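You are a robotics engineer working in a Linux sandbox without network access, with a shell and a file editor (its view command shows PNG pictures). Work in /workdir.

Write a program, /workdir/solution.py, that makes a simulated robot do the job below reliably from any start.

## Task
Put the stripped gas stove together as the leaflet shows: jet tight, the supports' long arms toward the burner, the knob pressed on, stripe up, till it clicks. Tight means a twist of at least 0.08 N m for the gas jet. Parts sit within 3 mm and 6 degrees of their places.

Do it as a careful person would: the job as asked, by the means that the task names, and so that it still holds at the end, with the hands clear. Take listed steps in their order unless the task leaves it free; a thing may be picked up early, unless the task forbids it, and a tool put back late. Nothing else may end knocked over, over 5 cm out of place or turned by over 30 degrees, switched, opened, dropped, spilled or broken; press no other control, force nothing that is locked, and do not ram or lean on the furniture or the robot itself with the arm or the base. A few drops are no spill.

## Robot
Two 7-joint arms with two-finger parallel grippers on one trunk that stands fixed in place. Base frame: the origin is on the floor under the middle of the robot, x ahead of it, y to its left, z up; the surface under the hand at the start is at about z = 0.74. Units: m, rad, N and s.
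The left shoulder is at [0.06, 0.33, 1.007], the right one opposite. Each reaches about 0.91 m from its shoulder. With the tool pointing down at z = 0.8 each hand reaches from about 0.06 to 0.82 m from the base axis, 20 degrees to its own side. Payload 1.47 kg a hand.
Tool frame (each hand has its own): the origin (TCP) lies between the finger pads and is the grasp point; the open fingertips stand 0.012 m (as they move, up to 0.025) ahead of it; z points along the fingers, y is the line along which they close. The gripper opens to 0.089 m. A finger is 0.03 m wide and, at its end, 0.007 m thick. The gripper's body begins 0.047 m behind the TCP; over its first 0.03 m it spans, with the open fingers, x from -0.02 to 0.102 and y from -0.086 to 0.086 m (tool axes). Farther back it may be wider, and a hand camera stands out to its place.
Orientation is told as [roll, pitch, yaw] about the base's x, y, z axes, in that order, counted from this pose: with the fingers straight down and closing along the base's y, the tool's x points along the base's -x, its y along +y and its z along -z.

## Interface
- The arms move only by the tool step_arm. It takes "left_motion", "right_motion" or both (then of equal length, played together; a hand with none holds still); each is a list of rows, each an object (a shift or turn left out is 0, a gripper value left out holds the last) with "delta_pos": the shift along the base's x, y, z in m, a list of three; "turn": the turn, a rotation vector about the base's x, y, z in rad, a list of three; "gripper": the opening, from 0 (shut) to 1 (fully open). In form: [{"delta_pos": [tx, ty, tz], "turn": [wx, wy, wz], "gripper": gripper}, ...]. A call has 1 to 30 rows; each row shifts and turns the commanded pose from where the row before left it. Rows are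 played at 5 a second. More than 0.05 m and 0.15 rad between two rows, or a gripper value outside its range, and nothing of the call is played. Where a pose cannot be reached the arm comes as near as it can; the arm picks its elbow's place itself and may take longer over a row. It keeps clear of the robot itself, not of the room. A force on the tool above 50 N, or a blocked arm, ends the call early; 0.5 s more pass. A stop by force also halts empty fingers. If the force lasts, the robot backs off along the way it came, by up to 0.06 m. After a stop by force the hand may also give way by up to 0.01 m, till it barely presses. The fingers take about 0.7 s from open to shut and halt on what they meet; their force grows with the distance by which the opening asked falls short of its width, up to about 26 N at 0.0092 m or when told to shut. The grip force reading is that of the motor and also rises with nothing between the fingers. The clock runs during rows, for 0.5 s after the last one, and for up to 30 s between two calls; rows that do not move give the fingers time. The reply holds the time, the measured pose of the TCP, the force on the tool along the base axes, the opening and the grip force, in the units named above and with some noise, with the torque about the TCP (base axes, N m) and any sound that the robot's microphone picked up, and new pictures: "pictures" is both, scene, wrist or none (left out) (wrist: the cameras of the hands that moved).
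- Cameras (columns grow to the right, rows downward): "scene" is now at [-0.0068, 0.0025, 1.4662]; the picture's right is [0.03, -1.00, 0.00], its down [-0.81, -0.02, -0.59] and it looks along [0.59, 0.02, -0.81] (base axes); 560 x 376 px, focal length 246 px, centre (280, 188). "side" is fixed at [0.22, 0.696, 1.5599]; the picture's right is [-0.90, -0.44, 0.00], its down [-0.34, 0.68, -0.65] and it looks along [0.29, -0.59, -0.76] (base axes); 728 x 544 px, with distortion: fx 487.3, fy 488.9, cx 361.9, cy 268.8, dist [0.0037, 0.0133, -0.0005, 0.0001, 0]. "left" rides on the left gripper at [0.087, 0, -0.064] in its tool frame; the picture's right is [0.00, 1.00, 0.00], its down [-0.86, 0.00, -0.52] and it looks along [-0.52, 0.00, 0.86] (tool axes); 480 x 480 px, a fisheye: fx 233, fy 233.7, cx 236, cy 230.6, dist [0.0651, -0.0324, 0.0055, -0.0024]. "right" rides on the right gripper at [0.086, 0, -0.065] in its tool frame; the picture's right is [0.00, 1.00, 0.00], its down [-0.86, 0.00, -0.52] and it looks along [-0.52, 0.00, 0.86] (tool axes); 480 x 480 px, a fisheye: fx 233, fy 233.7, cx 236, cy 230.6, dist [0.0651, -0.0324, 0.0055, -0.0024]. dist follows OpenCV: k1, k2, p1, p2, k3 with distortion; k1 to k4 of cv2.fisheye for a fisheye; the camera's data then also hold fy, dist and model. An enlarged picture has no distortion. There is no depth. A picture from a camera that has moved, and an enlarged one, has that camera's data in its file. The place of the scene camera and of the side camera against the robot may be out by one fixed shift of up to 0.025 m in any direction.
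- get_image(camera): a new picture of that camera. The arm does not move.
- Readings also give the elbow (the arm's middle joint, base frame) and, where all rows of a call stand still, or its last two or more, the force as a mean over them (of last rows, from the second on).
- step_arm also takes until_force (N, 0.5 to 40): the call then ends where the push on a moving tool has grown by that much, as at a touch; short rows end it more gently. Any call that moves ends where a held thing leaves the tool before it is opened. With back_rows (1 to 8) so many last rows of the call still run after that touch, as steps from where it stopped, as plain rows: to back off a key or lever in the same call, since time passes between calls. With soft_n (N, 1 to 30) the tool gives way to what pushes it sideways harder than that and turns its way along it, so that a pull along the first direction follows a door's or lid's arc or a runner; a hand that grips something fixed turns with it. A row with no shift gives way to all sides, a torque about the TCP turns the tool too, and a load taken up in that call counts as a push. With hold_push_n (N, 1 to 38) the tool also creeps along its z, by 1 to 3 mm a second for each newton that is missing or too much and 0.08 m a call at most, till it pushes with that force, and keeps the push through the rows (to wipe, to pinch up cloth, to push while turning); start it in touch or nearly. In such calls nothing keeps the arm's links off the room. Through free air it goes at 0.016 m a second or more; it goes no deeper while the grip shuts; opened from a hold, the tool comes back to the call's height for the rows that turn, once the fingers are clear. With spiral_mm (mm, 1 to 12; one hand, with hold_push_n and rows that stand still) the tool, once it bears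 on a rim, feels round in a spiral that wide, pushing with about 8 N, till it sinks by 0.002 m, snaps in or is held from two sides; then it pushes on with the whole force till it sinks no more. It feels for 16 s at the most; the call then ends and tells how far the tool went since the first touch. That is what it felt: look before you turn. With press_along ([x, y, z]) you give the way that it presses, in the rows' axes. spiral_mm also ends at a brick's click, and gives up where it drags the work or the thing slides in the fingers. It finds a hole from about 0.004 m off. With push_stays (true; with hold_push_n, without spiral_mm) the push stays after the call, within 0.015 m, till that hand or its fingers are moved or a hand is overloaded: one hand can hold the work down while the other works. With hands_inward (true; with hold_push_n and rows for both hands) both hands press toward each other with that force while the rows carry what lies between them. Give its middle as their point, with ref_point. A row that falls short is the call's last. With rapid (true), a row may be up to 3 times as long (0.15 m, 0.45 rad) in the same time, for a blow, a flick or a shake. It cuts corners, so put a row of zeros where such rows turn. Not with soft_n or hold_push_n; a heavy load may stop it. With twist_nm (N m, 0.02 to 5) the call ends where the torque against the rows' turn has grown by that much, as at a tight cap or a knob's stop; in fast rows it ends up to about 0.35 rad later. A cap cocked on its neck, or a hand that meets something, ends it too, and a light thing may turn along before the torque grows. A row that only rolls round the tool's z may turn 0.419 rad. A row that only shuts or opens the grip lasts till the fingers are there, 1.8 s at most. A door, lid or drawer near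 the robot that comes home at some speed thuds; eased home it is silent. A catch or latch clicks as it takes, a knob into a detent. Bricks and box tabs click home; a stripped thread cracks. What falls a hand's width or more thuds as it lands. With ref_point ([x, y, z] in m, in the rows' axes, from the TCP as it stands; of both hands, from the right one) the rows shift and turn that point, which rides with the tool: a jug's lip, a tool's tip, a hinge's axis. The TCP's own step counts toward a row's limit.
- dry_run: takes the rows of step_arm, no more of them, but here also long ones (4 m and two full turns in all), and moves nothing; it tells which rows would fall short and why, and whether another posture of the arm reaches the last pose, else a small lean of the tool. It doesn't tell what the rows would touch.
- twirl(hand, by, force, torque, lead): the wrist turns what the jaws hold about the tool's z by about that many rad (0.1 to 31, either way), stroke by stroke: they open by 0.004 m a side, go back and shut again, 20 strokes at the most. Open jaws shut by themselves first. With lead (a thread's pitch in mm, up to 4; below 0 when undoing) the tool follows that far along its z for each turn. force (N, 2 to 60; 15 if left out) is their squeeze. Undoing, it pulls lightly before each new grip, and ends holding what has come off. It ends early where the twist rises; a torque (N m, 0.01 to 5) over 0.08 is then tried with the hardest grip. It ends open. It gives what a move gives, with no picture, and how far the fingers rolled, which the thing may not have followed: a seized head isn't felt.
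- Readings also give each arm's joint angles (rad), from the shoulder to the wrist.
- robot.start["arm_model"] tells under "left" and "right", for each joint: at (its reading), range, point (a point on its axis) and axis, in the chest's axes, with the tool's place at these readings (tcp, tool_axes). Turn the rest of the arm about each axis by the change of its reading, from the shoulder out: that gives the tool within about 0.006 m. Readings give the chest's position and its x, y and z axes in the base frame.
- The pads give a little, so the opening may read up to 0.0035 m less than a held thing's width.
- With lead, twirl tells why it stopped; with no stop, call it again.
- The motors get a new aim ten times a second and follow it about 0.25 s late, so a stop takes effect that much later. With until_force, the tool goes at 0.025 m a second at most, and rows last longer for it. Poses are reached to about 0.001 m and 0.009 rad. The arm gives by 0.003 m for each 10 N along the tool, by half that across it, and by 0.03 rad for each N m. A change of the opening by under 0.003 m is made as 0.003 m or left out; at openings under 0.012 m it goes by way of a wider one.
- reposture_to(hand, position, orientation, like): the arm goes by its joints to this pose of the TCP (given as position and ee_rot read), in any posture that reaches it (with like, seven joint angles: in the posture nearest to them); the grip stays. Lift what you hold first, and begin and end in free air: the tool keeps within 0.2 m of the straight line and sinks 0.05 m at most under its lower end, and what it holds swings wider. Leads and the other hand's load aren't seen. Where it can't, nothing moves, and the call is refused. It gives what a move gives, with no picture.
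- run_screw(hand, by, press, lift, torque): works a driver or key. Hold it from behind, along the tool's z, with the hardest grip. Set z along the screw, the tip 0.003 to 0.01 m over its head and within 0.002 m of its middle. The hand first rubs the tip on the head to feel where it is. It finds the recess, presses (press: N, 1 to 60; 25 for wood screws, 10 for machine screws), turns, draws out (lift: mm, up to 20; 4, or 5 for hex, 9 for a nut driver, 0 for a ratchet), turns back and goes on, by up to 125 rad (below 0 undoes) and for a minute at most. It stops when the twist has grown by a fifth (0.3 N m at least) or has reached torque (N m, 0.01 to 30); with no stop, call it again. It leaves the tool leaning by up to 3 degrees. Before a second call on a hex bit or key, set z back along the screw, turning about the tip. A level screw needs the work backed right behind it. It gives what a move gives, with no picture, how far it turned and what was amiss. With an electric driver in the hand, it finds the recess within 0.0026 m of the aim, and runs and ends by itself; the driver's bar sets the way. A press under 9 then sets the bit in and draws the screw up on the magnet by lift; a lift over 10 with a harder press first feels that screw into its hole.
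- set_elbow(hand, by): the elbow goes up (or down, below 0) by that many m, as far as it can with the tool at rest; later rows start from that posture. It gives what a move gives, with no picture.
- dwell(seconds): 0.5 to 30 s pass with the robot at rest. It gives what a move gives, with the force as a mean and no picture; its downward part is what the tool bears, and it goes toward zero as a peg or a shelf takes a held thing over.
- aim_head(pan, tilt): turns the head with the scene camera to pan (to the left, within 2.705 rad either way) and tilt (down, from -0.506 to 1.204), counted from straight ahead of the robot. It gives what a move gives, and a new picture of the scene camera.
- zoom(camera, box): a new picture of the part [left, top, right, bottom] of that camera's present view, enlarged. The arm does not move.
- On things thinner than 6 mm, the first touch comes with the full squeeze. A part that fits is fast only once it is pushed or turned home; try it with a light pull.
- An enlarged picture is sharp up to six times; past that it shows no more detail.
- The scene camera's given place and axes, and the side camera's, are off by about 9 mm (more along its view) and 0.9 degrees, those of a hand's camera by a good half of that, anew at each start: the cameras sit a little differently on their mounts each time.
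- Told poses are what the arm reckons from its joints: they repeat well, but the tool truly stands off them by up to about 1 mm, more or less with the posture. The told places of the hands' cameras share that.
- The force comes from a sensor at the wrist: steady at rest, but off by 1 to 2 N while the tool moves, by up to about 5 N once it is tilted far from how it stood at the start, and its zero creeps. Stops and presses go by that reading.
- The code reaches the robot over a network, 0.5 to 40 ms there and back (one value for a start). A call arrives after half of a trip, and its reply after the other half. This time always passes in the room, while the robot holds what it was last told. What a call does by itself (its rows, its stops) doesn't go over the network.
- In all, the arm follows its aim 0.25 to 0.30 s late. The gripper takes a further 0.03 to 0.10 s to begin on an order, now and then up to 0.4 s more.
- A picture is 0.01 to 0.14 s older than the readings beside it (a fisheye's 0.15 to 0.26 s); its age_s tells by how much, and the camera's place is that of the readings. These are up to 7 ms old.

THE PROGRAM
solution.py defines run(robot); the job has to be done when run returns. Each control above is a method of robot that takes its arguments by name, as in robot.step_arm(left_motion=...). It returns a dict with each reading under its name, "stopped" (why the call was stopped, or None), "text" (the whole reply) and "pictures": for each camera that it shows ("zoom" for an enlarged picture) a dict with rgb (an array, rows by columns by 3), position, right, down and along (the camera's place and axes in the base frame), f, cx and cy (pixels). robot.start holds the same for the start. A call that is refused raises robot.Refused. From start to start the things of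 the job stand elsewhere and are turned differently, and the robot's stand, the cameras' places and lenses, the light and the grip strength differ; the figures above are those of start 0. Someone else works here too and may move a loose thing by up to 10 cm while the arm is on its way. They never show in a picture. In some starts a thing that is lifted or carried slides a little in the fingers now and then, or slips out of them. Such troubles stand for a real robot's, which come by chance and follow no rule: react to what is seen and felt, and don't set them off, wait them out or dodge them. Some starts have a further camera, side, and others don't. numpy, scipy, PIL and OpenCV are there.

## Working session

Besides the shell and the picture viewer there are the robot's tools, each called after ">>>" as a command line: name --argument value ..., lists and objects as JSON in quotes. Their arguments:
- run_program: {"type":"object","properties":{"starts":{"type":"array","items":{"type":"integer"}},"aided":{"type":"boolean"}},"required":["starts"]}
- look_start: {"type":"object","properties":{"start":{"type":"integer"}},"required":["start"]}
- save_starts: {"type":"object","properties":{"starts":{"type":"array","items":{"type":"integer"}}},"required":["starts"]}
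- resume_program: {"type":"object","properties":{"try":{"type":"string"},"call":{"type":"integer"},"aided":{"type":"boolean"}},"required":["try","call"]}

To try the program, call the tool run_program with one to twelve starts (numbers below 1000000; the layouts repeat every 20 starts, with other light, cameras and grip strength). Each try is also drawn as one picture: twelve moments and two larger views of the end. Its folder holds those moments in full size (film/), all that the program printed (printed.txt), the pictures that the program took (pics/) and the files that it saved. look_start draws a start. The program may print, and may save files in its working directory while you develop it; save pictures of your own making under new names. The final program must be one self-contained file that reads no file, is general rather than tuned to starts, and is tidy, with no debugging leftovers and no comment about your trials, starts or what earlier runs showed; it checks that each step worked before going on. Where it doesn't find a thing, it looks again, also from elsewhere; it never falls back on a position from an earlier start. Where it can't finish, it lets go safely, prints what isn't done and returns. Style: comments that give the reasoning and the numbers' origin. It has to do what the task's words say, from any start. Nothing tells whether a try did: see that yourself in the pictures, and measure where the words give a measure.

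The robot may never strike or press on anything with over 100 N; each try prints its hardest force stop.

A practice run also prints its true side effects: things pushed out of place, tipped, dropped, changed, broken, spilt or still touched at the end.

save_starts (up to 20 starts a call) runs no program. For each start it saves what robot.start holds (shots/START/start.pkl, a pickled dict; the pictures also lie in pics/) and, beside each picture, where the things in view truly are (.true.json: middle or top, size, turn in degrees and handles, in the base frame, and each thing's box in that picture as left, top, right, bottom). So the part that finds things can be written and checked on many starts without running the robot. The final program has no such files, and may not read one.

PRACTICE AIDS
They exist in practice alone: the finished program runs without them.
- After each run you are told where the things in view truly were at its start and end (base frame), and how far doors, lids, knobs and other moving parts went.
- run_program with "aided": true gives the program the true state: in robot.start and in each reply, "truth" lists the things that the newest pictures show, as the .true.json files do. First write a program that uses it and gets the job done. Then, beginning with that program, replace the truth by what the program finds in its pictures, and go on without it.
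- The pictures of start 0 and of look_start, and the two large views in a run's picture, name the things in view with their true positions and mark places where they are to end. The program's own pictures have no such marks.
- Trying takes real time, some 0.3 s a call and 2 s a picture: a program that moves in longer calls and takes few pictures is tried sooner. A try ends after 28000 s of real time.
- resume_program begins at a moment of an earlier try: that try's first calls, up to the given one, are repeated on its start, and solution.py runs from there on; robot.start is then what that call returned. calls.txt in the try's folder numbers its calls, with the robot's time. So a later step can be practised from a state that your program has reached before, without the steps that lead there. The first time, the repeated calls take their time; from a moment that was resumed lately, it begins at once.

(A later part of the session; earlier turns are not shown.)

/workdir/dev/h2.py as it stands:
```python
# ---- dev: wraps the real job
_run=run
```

```bash
cd /workdir; cat src/b1_colour.py src/b2_parts.py src/c_arm.py
```

```text
# ---------------------------------------------------------------------------
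# Finding a thing anywhere on the bench: its spots of known colour are slid over
# a wide picture. Colours are logs of ratios to the bench's own wood, which
# cancels each camera's brightness and cast.
# ---------------------------------------------------------------------------

COLOURS = {  # limits of: lightness, blue over red, green over red
    "wood": ((-0.8, 0.5), (-0.25, 0.2), (-0.08, 0.09)),
    "gold": ((-1.0, 0.7), (-0.4, 0.2), (-0.09, 0.1)),
    "brown": ((-2.2, -0.35), (-0.3, 0.45), (-0.4, 0.04)),
    "bench": ((-1.6, 0.5), (-0.3, 0.25), (-0.3, 0.08)),  # wood or brown
    "black": ((-5, -0.6), (-0.05, 2), (0.0, 1)),
    "grey": ((-1.2, 1.0), (0.2, 2), (0.05, 1)),
    "white": ((-0.7, 1.2), (0.12, 2), (0.02, 1)),
    "brass": ((-1.6, 0.8), (-3, -0.25), (-0.4, 0.2)),
}


def likenesses(view):
    """For each colour, how much each pixel is like it: 0 to 1."""
    rgb = cv2.GaussianBlur(view.rgb.astype(np.float32), (0, 0), 0.7)
    r, g, b = np.moveaxis(rgb, 2, 0)
    woody = rgb[view.valid & (b > 0.35 * r) & (b < 0.75 * r) & (g > 0.68 * r) & (g < 0.98 * r) & (r > 60)]
    wood = np.median(woody[woody[:, 0] >= np.percentile(woody[:, 0], 30)], 0) if len(woody) else np.full(3, 128)
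    r, g, b = np.moveaxis(np.log((rgb + 6) / (wood + 6)), 2, 0)
    features = (((r + g + b) / 3, 0.3), (b - r, 0.2), (g - r, 0.08))
    return {colour: np.prod([np.clip(0.5 + np.minimum(value - low, high - value) / soft, 0, 1)
                                          for (value, soft), (low, high) in zip(features, limits)], 0)
            for colour, limits in COLOURS.items()}


def proposals(kind, view, likeness, free, count):
    """The likeliest poses, with scores, among the free pixels around the spot under the camera."""
    step = float(np.clip(kind.shape.radius / 12, 2 * MM, 4 * MM))
    half = round((0.25 + kind.shape.radius) / step)  # small things are only made out from close by
    pad = math.ceil(max(np.hypot(*spots.T[:2]).max() for spots in kind.shape.spots.values()) / step)
    turns = 1 if kind.ways == 0 else int(np.clip(pad * 3, 24, 90)) // kind.ways
    rasters, found = {}, []

    def raster(colour, z):
        """The colour's likeness, and whether it is seen, over the level plane at that height."""
        if (colour, z) not in rasters:
            corner = np.array([*view.eye[:2] - (half + pad) * step, z])
            local = np.array([step * Y, step * X, corner - view.eye]) @ view.camera[:3, :3]
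            warp = np.array([[view.focal, 0, view.centre[0]], [0, view.focal, view.centre[1]], [0, 0, 1]]) @ local.T
            rasters[colour, z] = cv2.warpPerspective(
                np.dstack([likeness[colour] * free, free]).astype(np.float32), warp, (2 * (half + pad) + 1,) * 2,
                flags=cv2.INTER_LINEAR | cv2.WARP_INVERSE_MAP)
        return rasters[colour, z]

    for height in kind.heights:
        best, yaws = np.zeros((2, 2 * half + 1, 2 * half + 1), np.float32)
        for yaw in np.arange(turns) * math.tau / turns / max(1, kind.ways):
            score = 1.0
            for colour, spots in kind.shape.spots.items():
                total = np.zeros((*best.shape, 2), np.float32)
                for x, y, z in apply(flat(0, 0, TABLE + height, yaw), spots):
                    i, j = pad + round(x / step), pad + round(y / step)
                    total += raster(colour, round(z, 3))[i:i + len(best), j:j + len(best)]
                score = score * total[..., 0] / np.maximum(total[..., 1], 0.8 * len(spots))
            yaws[score > best] = yaw
            best = np.maximum(best, score)
        for _ in range(count):
            i, j = np.unravel_index(best.argmax(), best.shape)
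            place = view.eye[:2] + (np.array([i, j]) - half) * step
            found.append((float(best[i, j]), flat(*place, TABLE + height, float(yaws[i, j]))))
            cv2.circle(best, (int(j), int(i)), max(6, pad // 2), 0, -1)
    return sorted(found, key=lambda entry: -entry[0])


# ---------------------------------------------------------------------------
# The things. Sizes are in mm, measured in close pictures from several sides. Each
# frame has z up from the thing's foot; the stove's lies under the stud, with x toward
# the canister bay and the front panel toward -y.
# ---------------------------------------------------------------------------

TABLE = 0.74
TRAY = 8 * MM  # the thickness of the wooden board, rack and rest that small parts stand on
FACE_FRONT = turn(X * math.pi / 2)  # lays a shape's z axis along -y


def circle(radius, z, count):
    return [(radius * math.cos(a), radius * math.sin(a), z) for a in (np.arange(count) + 0.5) * math.tau / count]


def mirrored(*points):
    return sorted({(i * x, j * y, z) for x, y, z in points for i in (-1, 1) for j in (-1, 1)})


class Kind:
    """A sort of thing: its looks, its bulk, the heights at which it may stand, how many
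    ways round it is the same (0: it is round), and how many its colours alone can't tell apart."""

    def __init__(self, shape, blocks, heights=(0.0,), ways=1, guises=1):
        self.shape, self.blocks, self.heights, self.ways, self.guises = shape, blocks, heights, ways, guises

    @cached_property
    def balls(self):
        return np.vstack([block.balls(max(6 * MM, block.half.max() / 5)) for block in self.blocks])

    def turns(self, slack, guises=1):
        """Turns to try in a search: as far as the slack goes at its rim, in steps of 3 mm there."""
        if self.ways == 0:
            return [np.eye(4)]
        step = min(0.1, 3 * MM / self.shape.radius)
        count = min(math.ceil(slack / (3 * MM)), math.ceil(0.4 / step))
        return [turn(Z * (math.tau * i / guises + step * k)) for i in range(guises) for k in range(-count, count + 1)]


STOVE_WALLS = [Block((-147, -103), (-131, 131), (0, 78)), Block((103, 121), (-131, 131), (0, 78)),
               Block((-147, 121), (103, 131), (0, 78)), Block((-147, 121), (-131, -103), (0, 78)),
               Block((185.4, 188.4), (-131, 131), (0, 78)),
               Block((121, 188), (123, 131), (0, 78)), Block((121, 188), (-131, -123), (0, 78))]
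BURNER_SEAT = [line(*[(14 * math.sin(a), 14 * math.cos(a), 30.1) for a in np.arange(7) * math.pi / 3]),
               ring(6.5, 40.0, x=41), ring(10.25, 41.1, x=41)]
BAY_RIM = [rectangle((121, 185.4), (-123, 123), 77.8), line((188.3, -130, 77.8), (188.3, 130, 77.8))]
STOVE = Kind(
    Shape([rectangle((-103, 103), (-103, 103), 77.8)] + BAY_RIM + BURNER_SEAT, STOVE_WALLS,
          spots={"brass": circle(6, 30, 4), "grey": circle(32, 18, 6) + circle(58, 18, 8),
                 "gold": [(x, y, 78) for x in (-120, -60, 0, 60, 112) for y in (-116, 116)]
                 + [(x, y, 78) for x in (-120, 112) for y in (-60, 0, 60)]}),
    STOVE_WALLS + [Block((-147, 188), (-131, 131), (0, 24)), cylinder(10.3, (0, 41.5), x=41),
                   Block((96, 117), (-146, -130), (54, 66))], guises=4)  # the last block is the lock lever

JET = Kind(
    Shape([ring(4, 18), ring(8, 13.9), ring(8, 1)], [cylinder(4, (0, 18)), cylinder(6, (0, 16))], [cylinder(8, (1, 13.9))],
          spots={"brass": circle(3, 17, 5), "bench": circle(17, 9, 8)}),
    [cylinder(8, (0, 18))], (TRAY, 0), ways=0)

IGNITER = Kind(
    Shape([ring(3.5, 58), ring(6, 55)], [], [cylinder(6, (20, 55)), cylinder(1, (58, 65))],
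          spots={"white": [(0, 0, z) for z in (26, 33, 40, 47, 54)], "brown": circle(11, 8, 6)}),
    [cylinder(6, (0, 65))], (TRAY,), ways=0)

SLOTS = [turn(Z * (k + 0.5) * math.pi / 2) @ shift(90.8 * MM, 0, 2 * MM) for k in range(4)]
SLOT_EDGES = np.vstack([rectangle((-16.7, 16.7), (-6.6, 6.6), 13.3),
                        line((-13, -3.7, 13.3), (13, -3.7, 13.3)), line((-13, 3.7, 13.3), (13, 3.7, 13.3))])
PAN_WALLS = [Block((-110, 110), (98.5, 110), (22, 27)).at(turn(Z * k * math.pi / 2)) for k in range(4)]
PAN = Kind(
    Shape([rectangle((-110, 110), (-110, 110), 27), ring(25.6, 15.6), ring(20, 15.6), ring(18, 13.5), ring(8.4, 0.6, x=41)]
          + [placed(slot, SLOT_EDGES) for slot in SLOTS], PAN_WALLS + [cylinder(25.6, (0, 13))],
          spots={"black": circle(60, 2, 8) + mirrored((103, 0, 27), (0, 103, 27), (103, 103, 27), (103, 50, 27), (50, 103, 27)),
                 "bench": [(41 + x, y, 0) for x, y, _ in circle(3, 0, 4)] + mirrored((122, 60, 27), (60, 122, 27))}),
    PAN_WALLS + [Block((-95, 95), (-95, 95), (0, 2)), cylinder(25.6, (0, 15.6))]
    + [Block((-17, 17), (-7, 7), (0, 13.5)).at(slot) for slot in SLOTS], guises=4)

CUP = Kind(
    Shape([ring(27.5, 50.9), ring(25, 50.9), ring(8.6, 44.4), ring(28, 39.7), ring(14, 0)],
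          [cylinder(27.8, (39.7, 44.4))], [cylinder(14, (0, 39.7)), cylinder(28, (39.7, 44.4))],
          spots={"grey": circle(15, 47, 6) + circle(23, 50, 8), "black": [(0, 0, 44)], "bench": circle(38, 46, 10)}),
    [cylinder(28, (39, 51)), cylinder(14, (0, 39))], ways=0)

CROWN = Kind(
    Shape([ring(28.9, 16), ring(19.5, 16), ring(29, 10.8), ring(29, 6.2)], [cylinder(29, (6, 16))],
          spots={"brass": circle(24, 15, 14), "bench": circle(7, 8, 4) + circle(38, 10, 8)}),
    [cylinder(29, (6, 16)), cylinder(23, (0, 6))], (TRAY, 0), ways=0)

CAP = Kind(
    Shape([ring(29.5, 13.8), ring(29.5, 5.8)], [cylinder(29.5, (5.8, 13.8))],
          spots={"black": circle(10, 16, 4) + circle(24, 14, 10), "bench": circle(38, 10, 14)}),
    [cylinder(29.5, (6, 17)), cylinder(17.5, (0, 6))], ways=0)

# A support's frame is under the middle of its tang, with the long arm toward -x.
SUPPORT_PROFILE = ((-12.8, 15), (-12.8, 34.1), (-45.9, 43.2), (-45.9, 48.6), (25.3, 48.6), (28.2, 54.6),
                   (31.8, 54.6), (31.8, 41), (12.8, 34.1), (12.8, 15))
SUPPORT = Kind(
    Shape([line(*[(x, y, z) for x, z in SUPPORT_PROFILE]) for y in (-1.9, 1.9)]
          + [line((x, -1.9, z), (x, 1.9, z)) for x, z in SUPPORT_PROFILE[2:8]],
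          [Block((-45.9, 31.8), (-1.9, 1.9), (43.2, 48.6)), Block((-12.8, 12.8), (-1.9, 1.9), (0, 45)),
           Block((-29, 24), (-1.9, 1.9), (38.6, 45)), Block((28.2, 31.8), (-1.9, 1.9), (41, 54.6))]),
    [Block((-46, 32), (-2, 2), (38, 49)), Block((-13, 13), (-2, 2), (0, 40)), Block((26, 32), (-2, 2), (48, 55))],
    (TRAY,), guises=2)
RACK_SLOTS = [shift(0, y * MM, TRAY) for y in (-60, -20, 20, 60)]
RACK = Kind(
    Shape([rectangle((-35, 35), (-77.6, 77.6), 7.2)]  # its base; then each slot's cheeks and its support's top
          + [placed(slot, line((-x, side * y, z), (x, side * y, z))) for slot in RACK_SLOTS for side in (-1, 1)
             for x, y, z in ((20, 10.5, 13.4), (25, 1.9, 48.6))],
          spots={"brown": circle(5, 12, 3) + mirrored((27, 0, 8), (27, 40, 8), (27, 72, 8), (0, 40, 8), (0, 73, 8)),
                 "wood": mirrored((46, 0, 4), (46, 40, 4), (46, 75, 4), (0, 90, 4), (25, 90, 4))}),
    [Block((-35, 35), (-78, 78), (0, 8)), Block((-22, 22), (-70, 70), (0, 22))], ways=2)

COVER = Kind(
    Shape([rectangle((-34.9, 34.9), (-130.1, 130.1), 9.9), rectangle((-6.85, 6.85), (-27.8, 27.8), 23.4),
           rectangle((-6.7, 6.7), (-27.4, 27.4), 9.9)], [Block((-6.5, 6.5), (-27.3, 27.3), (9, 23.4))],
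          spots={"black": [(0, y, 22) for y in (0, -10, 10, -22, 22)],
                 "gold": mirrored((22, 0, 10), (22, 25, 10), (0, 45, 10), (22, 70, 10), (22, 115, 10))}),
    [Block((-35, 35), (-130, 130), (0, 10)), Block((-7, 7), (-28, 28), (10, 25))], ways=2)

# The knob's frame is on its axis, in its back face; the bar with the stripe is toward -y.
KNOB = Kind(
    Shape([placed(FACE_FRONT, np.vstack(
        [ring(19.9, 0), ring(19.9, 16), ring(18, 18), rectangle((-1.4, 1.4), (2.8, 16.4), 29.3),
         line((-1.4, 18.9, 19.9), (1.4, 18.9, 19.9), (1.4, 18.9, 26.6), (-1.4, 18.9, 26.6), (-1.4, 18.9, 19.9))]
        + [line((x, 16.4, 19), (x, 16.4, 27)) for x in (-4.6, 4.6)]))],
          [Block((-4.5, 4.5), (-28.5, -17), (-17, 17))], [cylinder(19.9, (0, 16)).at(FACE_FRONT)],
          spots={"black": [(x, -8, z) for x, z in ((0, 15), (-10, 10), (10, 10), (0, 5))] + [(0, -24, 5)],
                 "brown": [(x, y, -20) for x in (-26, 26) for y in (-28, -9, 10)],
                 "wood": [(x, y - 9, -24) for x, y, _ in mirrored((42, 0, 0), (42, 25, 0), (20, 38, 0))]}),
    [Block((-20, 20), (-18, 0), (-20, 20)), Block((-5, 5), (-29.3, -18), (-18, 18))], (TRAY + 20 * MM,), guises=2)

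# A leaflet is a 420 x 323 mm card that leans back at 55 degrees; its frame is on its lower edge.
LEAN = turn(X * math.radians(55))
LEAFLET = Kind(
    Shape([placed(LEAN, rectangle((-210, 210), (0, 323), 0))],
          spots={"white": apply(LEAN, [(x, 7, 0) for x in (0, -50, 50, -100, 100, -150, 150, -195, 195)]
                                + [(x, y, 0) for x in (-205, 205) for y in (50, 110, 170, 230, 300)]),
                 "bench": [(x, -12, 0) for x in (-200, -120, -40, 40, 120, 200)]
                 + [(x, y, 0) for x in (-228, 228) for y in (0, 15)]}),
    [Block((-210, 210), (0, 323), (-10, 0)).at(LEAN), Block((-210, 210), (100, 193), (0, 140))])


# ---------------------------------------------------------------------------
# One arm: its readings, its moves and its camera.
# ---------------------------------------------------------------------------

class Stuck(Exception):
    """The job can't be finished."""


class Lost(Stuck):
    """A part isn't where it should be; it can be looked for and taken anew."""


def strides(a, b):
    """The length of a move in mean rows of 30 mm or 0.09 rad; easing makes the longest 1.5 times that."""
    distance, angle = gap(a, b)
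    return max(distance / (30 * MM), angle / 0.09)


def eased(rows):
    s = np.linspace(0, 1, 2 + int(rows))[1:]
    return s * s * (3 - 2 * s)


class Load:
    """A part in the fingers."""

    def __init__(self, thing, hold, pose, width):
        self.thing, self.hold, self.width = thing, hold, width
        self.pose = pose  # in the tool's frame
        self.origin = thing.pose  # where it was taken from
        self.bias, self.share = np.eye(4), 0.0  # how the camera saw it before it could slide

    def blocks(self, tool):
        return [block.at(tool @ self.pose) for block in self.thing.kind.blocks]


class Arm:
    def __init__(self, robot, side):
        self.robot, self.side = robot, side
        self.chain = Chain(robot.start, side)
        self.lens = robot.start["pictures"][side]
        self.mount = MOUNT
        self.load = None
        self.aim, self.heard, self.zero = None, [], np.zeros(3)
        self.read(robot.start)

    def read(self, reply):
        def get(name):
            return np.array(reply[f"{self.side}_{name}"], float)

        self.pose = frame(Rotation.from_euler("xyz", get("ee_rot")).as_matrix(), get("position")) @ DOWN
        self.joints, self.opening = get("joint angles"), float(get("opening"))
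        self.force, self.moment = get("wrist_force"), get("moment")
        self.reply = reply
        self.heard += [row for row in reply["text"].splitlines() if row.startswith("heard")]
        # Rows count from the commanded pose. After a stop that lies where the tool has come to rest.
        if self.aim is None or reply["stopped"]:
            self.aim = self.pose
        if self.load and (self.opening < self.load.width - 3 * MM or "left the tool" in reply["text"]):
            raise Lost(f"the {self.unload().name} slipped from the fingers")
        return reply

    def unload(self):
        """The held part is the bench's again; it is taken to be where the hand has it."""
        load, self.load = self.load, None
        load.thing.pose = self.pose @ load.pose
        return load.thing

    def play(self, poses, opening=None, **options):
        """Go through these poses, one a row; returns why it was stopped, or None."""
        for first in range(0, len(poses), 30):
            rows = []
            for pose in poses[first:first + 30]:
                rows.append({"delta_pos": (pose[:3, 3] - self.aim[:3, 3]).tolist(),
                             "turn": turn_between(self.aim, pose).tolist()})
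                self.aim = pose
            if opening is not None:
                rows[0]["gripper"] = float(np.clip(opening / OPEN, 0, 1))
            if self.read(self.robot.step_arm(**{f"{self.side}_motion": rows}, **options))["stopped"]:
                return self.reply["stopped"]
        return None

    def move(self, goal, opening=None, **options):
        """A straight move that eases in and out."""
        s = eased(strides(self.aim, goal))
        return self.play(between(self.aim, goal, s), opening, **options)

    def follow(self, postures, goal=None):
        """Go through the poses of these closely spaced postures, easing in and out."""
        poses = self.chain.forward(postures)[0]
        way = np.cumsum([0] + [strides(a, b) + 1e-6 for a, b in zip(poses, poses[1:])])
        at = eased(way[-1]) * way[-1]
        poses = list(self.chain.forward(np.transpose([np.interp(at, way, joint) for joint in postures.T]))[0])
        return self.play(poses if goal is None else poses[:-1] + [goal])

    def rest(self):
        self.read(self.robot.dwell(seconds=0.5))

    def settle(self):
        """Come to rest in free air. The joints' steps miss the aim by about 0.5 mm at random;
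        going half way toward each reading keeps a lasting error from building up."""
        self.rest()
        self.aim, self.zero = between(self.aim, self.pose, [0.5])[0], self.force

    def grip(self, opening):
        self.read(self.robot.step_arm(**{f"{self.side}_motion": [{"gripper": float(np.clip(opening / OPEN, 0, 1))}]}))

    def reposture(self, goal, like):
        angles = Rotation.from_matrix((goal @ DOWN)[:3, :3]).as_euler("xyz")
        self.aim = goal
        self.read(self.robot.reposture_to(hand=self.side, position=goal[:3, 3].tolist(),
                                          orientation=angles.tolist(), like=[float(a) for a in like]))

    def press(self, goal, force, step=MM):
        """Creep toward the goal till the push has grown by that force; True at such a touch.
        A stop comes 0.25 s late, so 1 mm rows (5 mm/s) add only about 4 N."""
        start, way = self.aim, goal[:3, 3] - self.aim[:3, 3]
        rows = max(1, math.ceil(np.linalg.norm(way) / step))
        if not self.play(between(start, goal, np.linspace(0, 1, rows + 1)[1:]), until_force=force):
            return False
        self.aim = between(start, goal, [(self.pose[:3, 3] - start[:3, 3]) @ way / (way @ way)])[0]
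        return True

    def lean(self, push):
        """One step toward pushing with that force, and with none across it; returns what is still missing.
        Joints and servos together give about 0.5 mm a newton, so 0.3 mm a newton can't overshoot."""
        self.play([moved(self.aim, 0.3 * MM * (push + self.force - self.zero))])
        self.rest()
        return np.linalg.norm(push + self.force - self.zero)

    def balls(self):
        """The hand and what it holds, in the tool's frame."""
        balls = hand_balls(self.opening)
        return balls if self.load is None else np.vstack([balls, carried([self.load.pose], self.load.thing.kind.balls)[0]])

    def room(self, q, balls, blocks):
        """In each posture, the distance of the hand and the forearm from each block."""
        tool, _, joints = self.chain.forward(q)
        s = np.linspace(0, 1, 8)[:, None]
        forearm = joints[:, None, 3] * s + joints[:, None, 5] * (1 - s)
        forearm = np.concatenate([forearm, np.full((len(q), 8, 1), 0.065)], 2)
        return np.minimum(clearance(carried(tool, balls), blocks), clearance(forearm, blocks))

    def costs(self, poses, balls, blocks):
        """How awkward each pose is: little room, a stretched arm, a swung elbow, the wrist near its stop."""
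        q, reached = self.chain.solve(poses)
        costs = np.full(len(q), np.inf)
        if reached.any():
            q = q[reached]
            room = self.room(q, balls, blocks)
            tight = (np.maximum(0, 1 - room / (12 * MM)) ** 2).sum(1) * 6
            posture = (np.maximum(0, 1.1 - q[:, 3]) / 0.2) ** 2 + (q[:, 2] / 0.2) ** 2
            posture += (np.maximum(0, np.abs(q[:, 6]) - 2.2) / 0.3) ** 2 + 0.02 * (q[:, 6] - self.joints[6]) ** 2
            costs[reached] = np.where(room.min(1) > 0.3 * MM, tight + posture, np.inf)
        return costs

    def cover(self, pose, with_load=True):
        """What stands in the camera's way with the tool at that pose: the hand, and its load."""
        blocks = [block.at(pose) for block in finger_blocks(self.opening) + [PALM]]
        return blocks + self.load.blocks(pose) if self.load and with_load else blocks

    def zoom(self, box):
        return self.robot.zoom(camera=self.side, box=[int(edge) for edge in box])["pictures"]["zoom"]

    def look(self, point, radius, cover):
        """A picture of what lies within that radius of the point; None if that is out of view."""
        camera = self.pose @ self.mount
        local = apply(inverse(camera), point)
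        if angle_between(local, Z) > 1.0:
            return None
        spread = radius / np.linalg.norm(local)
        half = max(40, round(self.lens["f"] * spread))  # a box of 80 px is as sharp as it gets
        if half > 110:
            along = unit(point - camera[:3, 3])
            down = unit(np.cross(along, camera[:3, 0]))
            axes = np.array([np.cross(down, along), down, along]).T
            return self.wide_view(axes, 300, 2 * round(300 * min(1.2, 1.1 * spread)), cover)
        corner = np.clip(np.rint(fisheye_pixels(self.lens, local)) - half, 0, 480 - 2 * half)
        picture = self.zoom([*corner, *corner + 2 * half])
        return View(picture["rgb"], camera, picture["f"], (picture["cx"], picture["cy"]), cover)

    def wide_view(self, axes, focal, size, cover):
        picture = self.robot.get_image(camera=self.side)["pictures"][self.side]
        return straightened(picture, self.pose @ self.mount, axes, focal, size, cover)
```

```bash
cd /workdir; cat src/d_bench.py src/e_hands.py
```

```text
# ---------------------------------------------------------------------------
# The bench: where the things are, how they are found, and how a hand gets about.
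# ---------------------------------------------------------------------------

class Thing:
    def __init__(self, name, kind):
        self.name, self.kind = name, kind
        self.pose = None  # not known yet
        self.score = 0.0  # how well it was recognised
        self.fitted = False  # whether it belongs to the assembled stove

    def blocks(self):
        return [] if self.pose is None else [block.at(self.pose) for block in self.kind.blocks]


NADIR = np.array([-Y, -X, -Z]).T
# Where a hand stands to look over the bench, 75 mm above the leaflet's top. The first
# stations cover what the arms can reach; the others are for what those didn't show.
STATIONS = (("left", 0.5, 0.16), ("left", 0.33, 0.46), ("right", 0.33, -0.17), ("right", 0.56, -0.15),
            ("left", 0.33, 0.14), ("left", 0.55, 0.42), ("right", 0.42, -0.38), ("right", 0.58, 0.0),
            ("left", 0.62, 0.24), ("left", 0.28, 0.55), ("right", 0.28, 0.0), ("right", 0.64, -0.3))
# How the pose of a thing that stands may be out; its height only by the arm's own error.
STANDING = [5 * MM, 5 * MM, 0.5 * MM, 0.001, 0.001, 0.1]
FOUND = 0.45  # bare wood matches under a third of an outline, the right thing over half


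def station(x, y):
    """The tool leans forward by the camera's own 30 degrees, so that it looks straight down."""
    return shift(x, y, 1.08) @ turn(-Y * math.pi / 6) @ turn(Z * math.pi) @ DOWN


def parked(side):
    return station(0.3, 0.5 if side == "left" else -0.45)


def raised(pose, height, shoulder, pull):
    """The pose lifted to that height and drawn in toward the shoulder."""
    inward = unit((shoulder - pose[:3, 3]) * [1, 1, 0])
    return moved(pose, Z * max(0, height - pose[2, 3]) + inward * pull)


def match(kind, pose, views, slack, guises=1):
    """The standing thing's pose near the given one, and the share of its outline that the last view shows."""
    if not views:
        return pose, 0.0
    pixel = views[0].pixel(pose[:3, 3])
    pose = search(kind.shape, [pose @ t for t in kind.turns(slack, guises)], views, slack, max(2 * pixel, slack / 8))
    return refine(kind.shape, pose, views, STANDING, reach=max(1.2 * MM, 3 * pixel))


def at_heights(kind, pose, eye):
    """The pose slid along the line of sight to each height at which such a thing may stand."""
    sight = apply(pose, kind.shape.middle) - eye
    return [moved(pose, sight * (TABLE + height - pose[2, 3]) / sight[2]) for height in kind.heights]


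class Bench:
    def __init__(self, robot):
        self.arms = {side: Arm(robot, side) for side in ("left", "right")}
        self.things = []

    def add(self, name, kind):
        self.things.append(Thing(name, kind))
        return self.things[-1]

    def other(self, arm):
        return self.arms["left" if arm.side == "right" else "right"]

    def blocks(self, *but):
        return [block for thing in self.things if thing not in but for block in thing.blocks()]

    # -- Getting about ------------------------------------------------------

    def wake(self):
        """Both arms go to the sides, elbows up, and each camera finds its true place on its hand."""
        for arm in (self.arms["right"], self.arms["left"]):
            arm.reposture(parked(arm.side), arm.chain.solve([parked(arm.side)])[0][0])
        for arm in self.arms.values():
            arm.grip(OPEN)

    def route(self, arm, goal):
        """Postures on a way to the goal that goes up, across and down, with room all along."""
        balls, blocks = arm.balls(), self.blocks() + [HAND_BOX.at(self.other(arm).pose)]
        hang = arm.pose[2, 3] - apply(arm.pose, balls[:, :3])[:, 2].min()
        best = (-np.inf, None)
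        for over, pull in itertools.product((0.13, 0.2, 0.3), (0, 0.04, 0.12)):
            corners = [raised(pose, TABLE + over + hang, arm.chain.shoulder, pull) for pose in (arm.aim, goal)]
            q, reached = arm.chain.solve([arm.aim, *corners, goal])
            if reached[1:].all():
                legs = [np.linspace(a, b, 2 + int(np.abs(b - a).max() / 0.04)) for a, b in zip(q, q[1:])]
                room = arm.room(np.vstack(legs), balls, blocks).min(1)
                spare = room.min() - min(20 * MM, room[0] - 2 * MM, room[-1] - 2 * MM)
                if spare >= 0:
                    return legs
                best = max(best, (room.min(), legs), key=lambda entry: entry[0])
        if best[0] < 3 * MM:
            raise Stuck(f"the {arm.side} hand has no free way")
        return best[1]

    def travel(self, arm, goal, alone=True):
        """Go to the goal; to work alone, the other arm first makes way."""
        other = self.other(arm)
        if alone and gap(other.aim, parked(other.side))[0] > 0.01:
            self.travel(other, parked(other.side), alone=False)
        distance, angle = gap(arm.aim, goal)
        if distance < 0.03 and angle < 0.3:
            arm.move(goal)
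        else:
            up, across, down = self.route(arm, goal)
            arm.follow(np.vstack([up, across]))
            # Along rows the arm picks its own elbow; up here there is room to set it back.
            if not arm.reply["stopped"] and np.abs(arm.joints - down[0]).max() > 0.35:
                arm.reposture(arm.chain.forward(down[:1])[0][0], down[0])
            if not arm.reply["stopped"]:
                arm.follow(down, goal)
        if arm.reply["stopped"] or gap(arm.pose, goal)[0] > 5 * MM:
            arm.aim = arm.pose
            raise Lost(f"the {arm.side} hand didn't get there: {arm.reply['stopped']}")
        arm.settle()

    # -- Seeing -------------------------------------------------------------

    def pictures(self, arm, thing, pose, slack):
        """Views of the thing at about that pose: all of it, and the middle of a big one sharp."""
        shape, cover = thing.kind.shape, arm.cover(arm.pose) + self.blocks(thing)
        views = [arm.look(apply(pose, shape.middle), shape.radius + slack + 3 * MM, cover)]
        if thing.kind in (STOVE, PAN, COVER):
            views.append(arm.look(apply(pose, shape.middle * Z), 0.06, cover))
        return [view for view in views if view is not None]

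    def fit(self, arm, thing, pose, slack, guises=1):
        return match(thing.kind, pose, self.pictures(arm, thing, pose, slack), slack, guises)

    def scan(self, arm, wanted):
        """Look for these things from where the hand stands; each keeps its best match so far."""
        view = arm.wide_view(NADIR, 260, 760, arm.cover(arm.pose))
        likeness = likenesses(view)
        for thing in wanted:
            free = view.unhidden(view.cover + self.blocks(*wanted[wanted.index(thing):]))
            for colour, pose in proposals(thing.kind, view, likeness, free, 3):
                if colour > max(thing.score + 0.2, 0.85 if thing.kind is LEAFLET else 0.5):
                    pose, share = self.fit(arm, thing, pose, 0.024, thing.kind.guises)
                    if share > FOUND and colour * share > thing.score:
                        thing.pose, thing.score = pose, colour * share
            for smaller in wanted[wanted.index(thing) + 1:]:
                if smaller.score and any(b.distance(apply(smaller.pose, smaller.kind.shape.middle)) < 0 for b in thing.blocks()):
                    smaller.pose, smaller.score = None, 0.0  # that was a piece of this one

    def survey(self, wanted, stations):
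        """Look from station after station till these things are all recognised well."""
        for count, (side, x, y) in enumerate(stations):
            # A fair match is enough once every part of the bench has been seen.
            missing = [thing for thing in wanted if thing.score < (0.6 if count < 4 else 0.4)]
            if not missing:
                break
            self.travel(self.arms[side], station(x, y))
            self.scan(self.arms[side], missing)

    def find(self, thing):
        """Look for a thing that has moved: first over its last place, then everywhere."""
        x, y = thing.pose[:2, 3]
        thing.pose, thing.score, thing.fitted = None, 0.0, False
        over = ("left" if y > 0 else "right", np.clip(x - 0.08, 0.28, 0.58), np.clip(y, -0.4, 0.5))
        self.survey([thing], [over] + sorted(STATIONS, key=lambda at: math.hypot(at[1] + 0.08 - x, at[2] - y)))
        if thing.pose is None:
            raise Stuck(f"the {thing.name} isn't to be found")

    def vantage(self, arm, goal, thing):
        """A pose at or near the goal from which the camera sees much of the thing; None if there is none."""
        poses = [moved(goal, aside + Z * up) for up in (0, 0.05, 0.1) for aside in grid(0.08, 0.04)]
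        shape, others, merits = thing.kind.shape, self.blocks(thing), []
        for pose, cost in zip(poses, arm.costs(poses, arm.balls(), self.blocks())):
            camera = pose @ arm.mount
            points = apply(thing.pose, shape.outline(thing.pose, camera[:3, 3])[:, :3])
            seen = unit(apply(inverse(camera), points))[:, 2] > 0.6  # within 53 degrees of its axis
            for block in arm.cover(pose) + others:
                seen &= ~block.hides(camera[:3, 3], points, MM)
            ahead = angle_between(apply(thing.pose, shape.middle) - camera[:3, 3], camera[:3, 2]) < 0.95
            merits.append(ahead * (cost < 20) * min(seen.mean(), 0.5) - gap(pose, goal)[0])
        return poses[np.argmax(merits)] if max(merits) > 0.05 else None

    def measure(self, arm, thing, slack=4 * MM):
        """Correct the thing's pose from close by; False where it isn't there."""
        pose, share = self.fit(arm, thing, thing.pose, slack)
        if share < FOUND:
            return False
        if thing.fitted:
            # The stove and what sits in it move as one. This also hands the
            # measuring arm's own error, up to 1 mm, on to all their places.
            change = pose @ inverse(thing.pose)
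            for part in self.things:
                if part.fitted:
                    part.pose = change @ part.pose
        thing.pose = pose
        return True

    def calibrate(self, arm):
        pictures = [arm.zoom(box) for box in FINGER_BOXES]
        self.travel(arm, station(0.36, 0.3 if arm.side == "left" else -0.25))
        pictures += [arm.zoom(box) for box in FINGER_BOXES]
        arm.mount, share = find_mount(pictures)


# ---------------------------------------------------------------------------
# Taking a part and setting it in its place.
# ---------------------------------------------------------------------------

class Hold:
    """A way to take a part from above. In mm, in the part's frame: its width between the
    fingers, the point between their tips, the play on each side of it as they come down,
    and the floor under them. Yaws and the greatest lean are in degrees."""

    def __init__(self, width, tips, play=6, floor=-99, yaws=range(0, 360, 15), lean=30, cost=0):
        self.width, self.opening = width * MM, min(OPEN, (width + 2 * play) * MM)
        self.tips, self.floor, self.cost = np.array(tips) * MM, floor * MM, cost
        self.yaws = np.radians(yaws)
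        self.tilts = np.radians([t for t in (0, 10, -10, 20, -20, 30, -30) if abs(t) <= lean])

    def grasp(self, yaw, tilt):
        """The tool's pose in the part's frame. A tilt lowers one corner of the 31 mm wide fingers."""
        lift = max(0, self.floor + 15.5 * MM * abs(math.sin(tilt)) - self.tips[2])
        return flat(*self.tips + Z * lift, yaw) @ turn(Y * tilt) @ DOWN @ shift(z=-tip_lead(self.width))


# The hand can only lean about the line along which it closes, so long parts have a
# second hold, end to end, for when the arm has to lean the other way to reach them.
HOLDS = {
    JET: [Hold(16, (0, 0, 3), lean=0)],  # upright, since the wrist has to screw it on
    IGNITER: [Hold(12, (0, 0, 30), play=7)],
    PAN: [Hold(51.2, (0, 0, 4), floor=4, lean=20)],  # by its collar
    CUP: [Hold(56, (0, 0, 38))],
    CROWN: [Hold(58, (0, 0, 6.5), floor=2)],
    CAP: [Hold(59, (0, 0, 6.5), floor=2)],
    SUPPORT: [Hold(3.8, (0, 0, 28), play=7, floor=20, yaws=(0, 180)),
              Hold(77.7, (-7, 0, 38), play=3.5, yaws=(90, 270), cost=4)],
    COVER: [Hold(13.7, (0, 0, 12.5), play=7, floor=12, yaws=(90, 270)),  # by its handle
            Hold(55.6, (0, 0, 12.5), floor=12, yaws=(0, 180), cost=3)],
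    KNOB: [Hold(9.2, (0, -35, -9), yaws=(90, 270), lean=0)],  # by its bar, 1.5 mm clear of its body
}
LOOK_FROM = 70 * MM  # above a grasp; the camera then has the part in the middle of its view

IN_HAND = [MM, 0.5 * MM, MM, 0.005, 0.02, 0.005]  # how a held part's pose may be out, in the tool's axes
# Where to try a part that catches, in mm; the steps are under the width of the seats' chamfers.
FEEL_AROUND = np.array([(0, 0)] + [point[:2] for point in circle(1.3, 0, 4) + circle(2.6, 0, 8)])

Plan = collections.namedtuple("Plan", "cost arm hold grasp")


class Seat:
    """A part's place: its pose in the frame of a host. Along its way out, in mm, it first meets
    anything at entry, and stops by itself at short. The mark is what shows where the host is;
    a blind seat is one whose part hides that from the camera."""

    def __init__(self, host, local, entry, short=0, out=Z, mark=None, blind=False):
        self.host, self.local, self.out, self.mark, self.blind = host, local, out, mark or host, blind
        self.entry, self.short = entry * MM, short * MM

    def pose(self, out=0.0):
        return self.host.pose @ self.local @ frame(origin=self.out * out)

    def hover(self):
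        return self.pose(self.entry + 25 * MM)

    def inward(self):
        return -self.pose()[:3, :3] @ self.out

    def missing(self, pose):
        """How far a part at that pose still has to go in."""
        return (self.pose(self.short)[:3, 3] - pose[:3, 3]) @ self.inward()


class Hands(Bench):
    def plan(self, thing, pose, seat):
        """The handiest way to bring the thing from that pose to the seat."""
        best, blocks = Plan(np.inf, None, None, None), self.blocks(thing)
        stops = [pose, moved(pose, Z * LOOK_FROM), seat.pose(), seat.hover()]
        for hold in HOLDS[thing.kind]:
            balls, ways = hand_balls(hold.opening), thing.kind.ways or len(hold.yaws)
            for tilt, arm in itertools.product(hold.tilts, self.arms.values()):
                least = hold.cost + (tilt / 0.2) ** 2
                if least < best.cost:
                    grasps = [hold.grasp(yaw, tilt) for yaw in hold.yaws]
                    costs = arm.costs([stop @ grasp for stop in stops for grasp in grasps], balls, blocks)
                    take, put = costs.reshape(2, 2, -1).sum(1)
                    # A part that is the same when turned round may go in whichever way is handiest.
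                    costs = least + take + np.tile(put.reshape(ways, -1).min(0), ways)
                    if costs.min() < best.cost:
                        best = Plan(costs.min(), arm, hold, grasps[costs.argmin()])
        return best

    def way_to(self, seat, things, spare_seats):
        """The thing that is handiest to bring to the seat, and the seats it goes through: where
        no one hold reaches both ends, it is set down in a spare seat and taken anew."""
        options = [(self.plan(thing, thing.pose, seat).cost, thing, [seat]) for thing in things]
        for spare in spare_seats if min(option[0] for option in options) > 5 else ():
            onward = 5 + self.plan(things[0], spare.pose(), seat).cost
            options += [(onward + self.plan(thing, thing.pose, spare).cost, thing, [spare, seat]) for thing in things]
        return min(options, key=lambda option: option[0])

    def sight(self, arm, seat, tool):
        """Measure where the seat is, from about that pose of the tool."""
        vantage = self.vantage(arm, tool, seat.mark)
        if vantage is not None:
            self.travel(arm, vantage)
            if not self.measure(arm, seat.mark, 8 * MM):
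                raise Lost(f"the {seat.mark.name} has moved")

    def load_in_view(self, arm):
        """The held part's pose in the tool's frame as the camera has it, and the share of its outline."""
        load, axes = arm.load, arm.pose[:3, :3]
        shape, pose = load.thing.kind.shape, arm.pose @ load.pose
        views = [arm.look(apply(pose, shape.middle), min(0.045, shape.radius + 8 * MM), arm.cover(arm.pose, False))]
        pose, share = refine(shape, pose, views, IN_HAND, axes)
        if share < load.share - 0.1:  # it may have slid or swung between the pads
            swings = [arm.pose @ turn(Y * angle) @ load.pose for angle in np.arange(-0.3, 0.31, 0.05)]
            slid = search(shape, swings, views, 12 * MM, 1.5 * MM, axes.T[::2])
            pose, share = max((pose, share), refine(shape, slid, views, IN_HAND, axes), key=lambda fit: fit[1])
        return inverse(arm.pose) @ pose, share

    def take(self, thing, arm, hold, grasp):
        arm.grip(hold.opening)
        self.travel(arm, moved(thing.pose @ grasp, Z * LOOK_FROM))
        views = self.pictures(arm, thing, thing.pose, 8 * MM)
        poses = [thing.pose] if thing.pose[2, 3] > TABLE + 0.04 else at_heights(thing.kind, thing.pose, views[0].eye)
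        pose, share = max((match(thing.kind, pose, views, 8 * MM) for pose in poses), key=lambda fit: fit[1])
        if share < FOUND:
            raise Lost(f"the {thing.name} has moved")
        thing.pose = pose
        arm.move(moved(pose @ grasp, Z * (LOOK_FROM - 30 * MM)))
        if arm.press(pose @ grasp, 6, 4 * MM):
            raise Lost(f"the fingers met something on their way down to the {thing.name}")
        arm.settle()
        # With a second look from down here its height shows as well.
        close = self.pictures(arm, thing, pose, 4 * MM)
        thing.pose, _ = refine(thing.kind.shape, pose, views + close, STANDING)
        if refine(thing.kind.shape, thing.pose, close, STANDING)[1] < 0.8 * FOUND:
            raise Lost(f"the {thing.name} has moved")
        arm.grip(0)
        arm.rest()
        if not -4 * MM < arm.opening - hold.width < 2 * MM:  # the pads give by up to 3.5 mm
            raise Lost(f"the fingers didn't close on the {thing.name}")
        # The fingers have centred it and, unless it is round there, squared it up.
        pose = inverse(arm.pose) @ thing.pose
        pose[1, 3] = inverse(grasp)[1, 3]
        if len(hold.yaws) == 2:
            pose = turn(turn_between(pose, inverse(grasp)) * [1, 0, 1]) @ pose
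        arm.load = load = Load(thing, hold, pose, arm.opening)
        thing.pose, thing.fitted = None, False
        # One view tells depth from height poorly, so later looks only count by how they differ from this one.
        seen, load.share = self.load_in_view(arm)
        load.bias = inverse(seen) @ load.pose
        arm.move(moved(arm.aim, Z * LOOK_FROM))

    def carry(self, arm, seat):
        """Bring the held part before its seat, looking at both on the way. Returns the turn
        about its axis with which it goes in."""
        load = arm.load
        count = load.thing.kind.ways or 24
        turns = [turn(Z * math.tau * k / count) for k in range(count)]
        goals = [stop @ t @ inverse(load.pose) for stop in (seat.pose(), seat.hover()) for t in turns]
        way = turns[arm.costs(goals, hand_balls(load.hold.opening), self.blocks()).reshape(2, -1).sum(0).argmin()]
        if not seat.blind:
            self.sight(arm, seat, seat.hover() @ way @ inverse(load.pose))
        self.travel(arm, seat.hover() @ way @ inverse(load.pose))
        load.pose = self.load_in_view(arm)[0] @ load.bias
        return way

    def put(self, arm, seat, way):
        """Lower the held part into its seat. Where it catches on a rim, feel for the way in."""
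        across = np.array([X, np.cross(seat.out, X)]) * MM
        for offset in FEEL_AROUND:
            def tool(out):
                return seat.pose(out) @ frame(origin=offset @ across) @ way @ inverse(arm.load.pose)

            arm.move(tool(seat.entry + 3 * MM))
            arm.settle()
            for force in (4, 7):  # the firmer push lets a chamfer lead it in
                arm.press(tool(-5 * MM), force)
                if seat.missing(arm.pose @ arm.load.pose) < 2.2 * MM:
                    return
            arm.move(moved(arm.aim, -seat.inward() * 3 * MM))
        raise Lost(f"the {arm.load.thing.name} doesn't go in")

    def let_go(self, arm):
        opening = arm.load.hold.opening
        arm.unload()
        arm.grip(opening)
        arm.move(moved(arm.aim, Z * LOOK_FROM))
        arm.settle()

    def check(self, arm, thing, seat, way):
        """See that the part sits at its place, within the 3 mm and 6 degrees allowed less what the camera may err."""
        def sits():
            distance, angle = gap(thing.pose, seat.pose() @ way)
            return share > FOUND and distance < 2.2 * MM and (thing.kind.ways == 0 or angle < 0.07)

        thing.pose, share = self.fit(arm, thing, seat.pose() @ way, 4 * MM)
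        if not sits():
            self.sight(arm, seat, arm.aim)  # the stove may have been nudged along with it
        if not sits():
            raise Lost(f"the {thing.name} doesn't sit in its place")
        thing.fitted = True
```

```bash
cd /workdir; cat src/f_job.py; ls dev; cat dev/mkdev.sh dev/mk.sh dev/sum.sh
```

```text
# ---------------------------------------------------------------------------
# The job, in the leaflet's order.
# ---------------------------------------------------------------------------

class Job(Hands):
    def __init__(self, robot):
        super().__init__(robot)
        self.robot = robot
        # Big things first: their bulk then keeps smaller ones from being seen in them.
        self.stove, _, self.pan, self.cover, self.rack, self.knob, self.crown, self.cup, self.cap, self.igniter, self.jet = (
            self.add(name, kind) for name, kind in (
                ("stove", STOVE), ("leaflet", LEAFLET), ("drip pan", PAN), ("cover", COVER), ("rack", RACK), ("knob", KNOB),
                ("crown", CROWN), ("cup", CUP), ("cap", CAP), ("igniter", IGNITER), ("jet", JET)))
        self.supports = []

    def steps(self):
        stove = self.stove
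        return [
            ("finding the parts", self.look_around),
            # The jet rests on the thread's start about 4 mm up, and the knob on its catch 1.5 mm out.
            ("jet", lambda: self.bring(self.jet, Seat(stove, shift(z=30 * MM), 9, short=3.8), self.screw)),
            ("igniter", lambda: self.bring(self.igniter, Seat(stove, shift(41 * MM, 0, 22 * MM), 19))),
            ("drip pan", lambda: self.bring(self.pan, Seat(stove, shift(z=53 * MM), 34, blind=True))),
            ("cup", lambda: self.bring(self.cup, Seat(self.pan, shift(z=-23 * MM), 39))),
            ("crown", lambda: self.bring(self.crown, Seat(self.cup, shift(z=44.5 * MM), 7))),
            ("cap", lambda: self.bring(self.cap, Seat(self.crown, shift(z=10 * MM), 6))),
            ("supports", self.fit_supports),
            ("cover", lambda: self.bring(self.cover, Seat(stove, shift(153.2 * MM, 0, 70 * MM), 8))),
            ("knob", lambda: self.bring(self.knob, Seat(stove, shift(146.8 * MM, -133.5 * MM, 41.3 * MM), 10,
                                                        short=1.5, out=-Y, mark=self.cover), self.click))]

    def look_around(self):
        self.wake()
        for arm in self.arms.values():
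            self.calibrate(arm)
        self.survey(list(self.things), STATIONS)
        for thing in self.things:
            if thing.pose is None and thing.kind is not LEAFLET:
                raise Stuck(f"the {thing.name} isn't to be found")
        self.stove.fitted = True
        self.see_supports()

    def see_supports(self):
        """Which slots of the rack hold a support, and which way round."""
        self.things = [thing for thing in self.things if thing not in self.supports]
        x, y = self.rack.pose[:2, 3]
        arm = self.arms["left" if y > 0 else "right"]
        self.travel(arm, station(np.clip(x - 0.15, 0.3, 0.6), y))
        self.supports = []
        for slot in RACK_SLOTS:
            support = Thing("support", SUPPORT)
            support.pose, share = self.fit(arm, support, self.rack.pose @ slot, 15 * MM, 2)
            if share > FOUND:
                self.supports.append(support)
        self.things += self.supports

    def find(self, thing):
        if thing.kind is SUPPORT:
            super().find(self.rack)
            self.see_supports()
        else:
            super().find(thing)

    def see_stove(self):
        """Look whether the stove still stands where it did, and else where it has been pushed."""
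        top = self.pan if self.pan.fitted else self.stove
        x, y = top.pose[:2, 3]
        arm = self.arms["left" if y > 0 else "right"]
        self.travel(arm, station(np.clip(x - 0.1, 0.3, 0.6), y))
        if not (self.measure(arm, top, 8 * MM) or self.measure(arm, top, 0.11)):
            raise Stuck("the stove isn't to be found")

    def attempt(self, thing, seat, finish=None):
        """Bring the part to its seat and see that it sits there; else look where it is now."""
        _, arm, hold, grasp = self.plan(thing, thing.pose, seat)
        if arm is None:
            raise Stuck(f"no hand can bring the {thing.name} to its place")
        try:
            if seat.blind:
                self.sight(arm, seat, seat.hover() @ grasp)
            self.take(thing, arm, hold, grasp)
            way = self.carry(arm, seat)
            self.put(arm, seat, way)
            if finish:
                finish(arm, seat)
            self.let_go(arm)
            if thing.kind is not KNOB:  # its click and a pull have shown that
                self.check(arm, thing, seat, way)
            return True
        except Lost as trouble:
            print(f"Looking again: {trouble}.")
            self.clear_hands()
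            self.see_stove()
            self.find(thing)
            return False

    def bring(self, thing, seat, finish=None):
        if not any(self.attempt(thing, seat, finish) for _ in range(5)):
            raise Stuck(f"the {thing.name} got lost again and again")

    def fit_supports(self):
        """The slot farthest from the rack comes first, while the nearer ones are free as stepping stones."""
        seats = sorted((Seat(self.pan, slot, 13) for slot in SLOTS), key=lambda seat: gap(seat.pose(), self.rack.pose)[0])
        for _ in range(10):
            if not self.supports:
                break
            _, support, stops = self.way_to(seats[-1], self.supports, seats[:-1])
            if all(self.attempt(support, stop) for stop in stops):
                self.supports.remove(support)
                seats.pop()
            if not seats:
                return
        raise Stuck(f"{len(seats)} of them are missing")

    def screw(self, arm, seat):
        """Run the jet down its thread (some 4 turns of 1 mm) and tighten it."""
        hold = arm.load.hold
        arm.load.width = 0.0  # the fingers open between strokes
        arm.grip(hold.opening)
        # 0.13 N m is well over the 0.08 asked for, and about what the pads hold before they slip.
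        for torque in [0.13] * 6 + [0.1] * 2:
            # The strokes wander by a millimetre or two, so the open fingers are set back on the stud's axis.
            centred = seat.pose(2 * MM) @ hold.grasp(0, 0)
            arm.move(centred @ turn(-Z * wrap(yaw_of(arm.pose) - yaw_of(centred))))
            reply = arm.read(self.robot.twirl(hand=arm.side, by=8, force=20, torque=torque, lead=1.0))
            arm.aim = arm.pose
            if "torque asked for" in reply["text"]:
                return
        raise Stuck("the jet doesn't come tight")

    def steady(self, arm):
        """Press the stove down through its cover, in line with the knob: by itself it slides at about 11 N."""
        spots = [self.cover.pose[:3, 3] + self.stove.pose[:3, :3] @ (0, y * MM, 14 * MM) for y in (70, 100)]
        poses = [flat(*spot, yaw) @ turn(Y * tilt) @ DOWN @ shift(z=-tip_lead(0) - 15.5 * MM * abs(math.tan(tilt)))
                 for spot in spots for yaw in np.arange(24) * math.tau / 24 for tilt in (0, 0.2, -0.2, 0.4, -0.4)]
        blocks = self.blocks() + [HAND_BOX.at(self.other(arm).pose)]
        costs = arm.costs(poses, hand_balls(0), blocks) + [(angle_between(pose[:3, 2], -Z) / 0.2) ** 2 for pose in poses]
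        if costs.min() == np.inf:
            raise Stuck("no hand reaches the stove to steady it")
        arm.grip(0)
        self.travel(arm, poses[costs.argmin()], alone=False)
        if not arm.press(moved(arm.aim, -Z * 12 * MM), 4):
            raise Stuck("the cover wasn't felt")
        any(arm.lean(-30 * Z) < 4 for _ in range(8))

    def click(self, arm, seat):
        """Push the knob straight on till it clicks (at about 17 N), then try it with a light pull."""
        helper = self.other(arm)
        self.steady(helper)
        arm.heard.clear()
        for push in (10, 14, 18, 22, 25, 28, 30, 30, 30):
            arm.lean(push * seat.inward())
            if arm.heard:
                break
        clicked, home = bool(arm.heard), arm.pose
        any(arm.lean(-4 * seat.inward()) < 2 or gap(arm.pose, home)[0] > 3 * MM for _ in range(8))
        fast = gap(arm.pose, home)[0] < 3 * MM
        any(arm.lean(np.zeros(3)) < 2 for _ in range(4))
        helper.read(arm.reply)
        any(helper.lean(np.zeros(3)) < 4 for _ in range(6))
        helper.move(moved(helper.aim, Z * LOOK_FROM))
        if not (clicked and fast):
            raise Stuck("the knob didn't click home")

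    def put_back(self, arm):
        """Set the held part down where it came from."""
        arm.move(moved(arm.aim, Z * 0.05))
        self.travel(arm, moved(arm.load.origin @ inverse(arm.load.pose), Z * 0.03))
        arm.press(moved(arm.aim, -Z * 0.04), 4, 2 * MM)
        self.let_go(arm)

    def clear_hands(self):
        """Empty the hands and lift them off the work."""
        for arm in self.arms.values():
            try:
                arm.rest()
                arm.aim = arm.pose
                if arm.load:
                    self.put_back(arm)
            except Lost as trouble:
                if arm.load:
                    raise
                print(f"On the way back {trouble}.")
            arm.grip(min(OPEN, arm.opening + 12 * MM))
            arm.move(raised(arm.aim, TABLE + 0.17, arm.chain.shoulder, 0))
            arm.grip(OPEN)

    def leave(self):
        self.clear_hands()
        for arm in self.arms.values():
            self.travel(arm, parked(arm.side), alone=False)


def run(robot):
    job = Job(robot)
    steps = job.steps()
    try:
        while steps:
            steps[0][1]()
            steps.pop(0)
        print("The stove is together.")
    except (Stuck, robot.Refused) as trouble:
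        print(f"Stopped: {trouble}. Not done: {', '.join(name for name, _ in steps)}.")
    try:
        job.leave()
    except (Stuck, robot.Refused) as trouble:
        print(f"The hands aren't parked: {trouble}.")
cal0.pkl
e1.py
e2.py
e3.py
e4.py
e5.py
e6.py
e7.py
h.py
h2.py
j1.py
j2.py
k1.py
k2.py
k3.py
k4.py
m1.py
m2.py
m3.py
m4.py
m5.py
m6.py
m7.py
m8.py
meas.py
mk.sh
mkdev.sh
mont.py
off.py
q5.pkl
q6.pkl
q7.pkl
sum.sh
t1.py
t10.py
t11.py
t12.py
t13.py
t14.py
t15.py
t16.py
t17.py
t18.py
t2.py
t3.py
t4.py
t5.py
t6.py
t7.py
t8.py
t9.py
t_ik.py
x2.py
xlib.py
#!/bin/bash
/workdir/dev/mk.sh src/f_job.py dev/h2.py dev/h.py dev/j2.py "$@"
#!/bin/bash
cd /workdir; cat src/a_geom.py src/b_vision.py src/b1_colour.py src/b2_parts.py src/c_arm.py src/d_bench.py src/e_hands.py "$@" > solution.py
python3 -c "import ast;ast.parse(open('/workdir/solution.py').read())"; python3 -m pyflakes solution.py 2>/dev/null | head
#!/bin/bash
# compact per-attempt summary
grep -h "=====\|TROUBLE\|  held\|  bias\|seated\|result\|left the tool\|heard\|found\|grip 0.0 ->" $1/log.txt | sed -e 's/\[(.left.*//' -e 's/ F \[.*//' -e 's/the commanded pose.*//' | cut -c1-150
```

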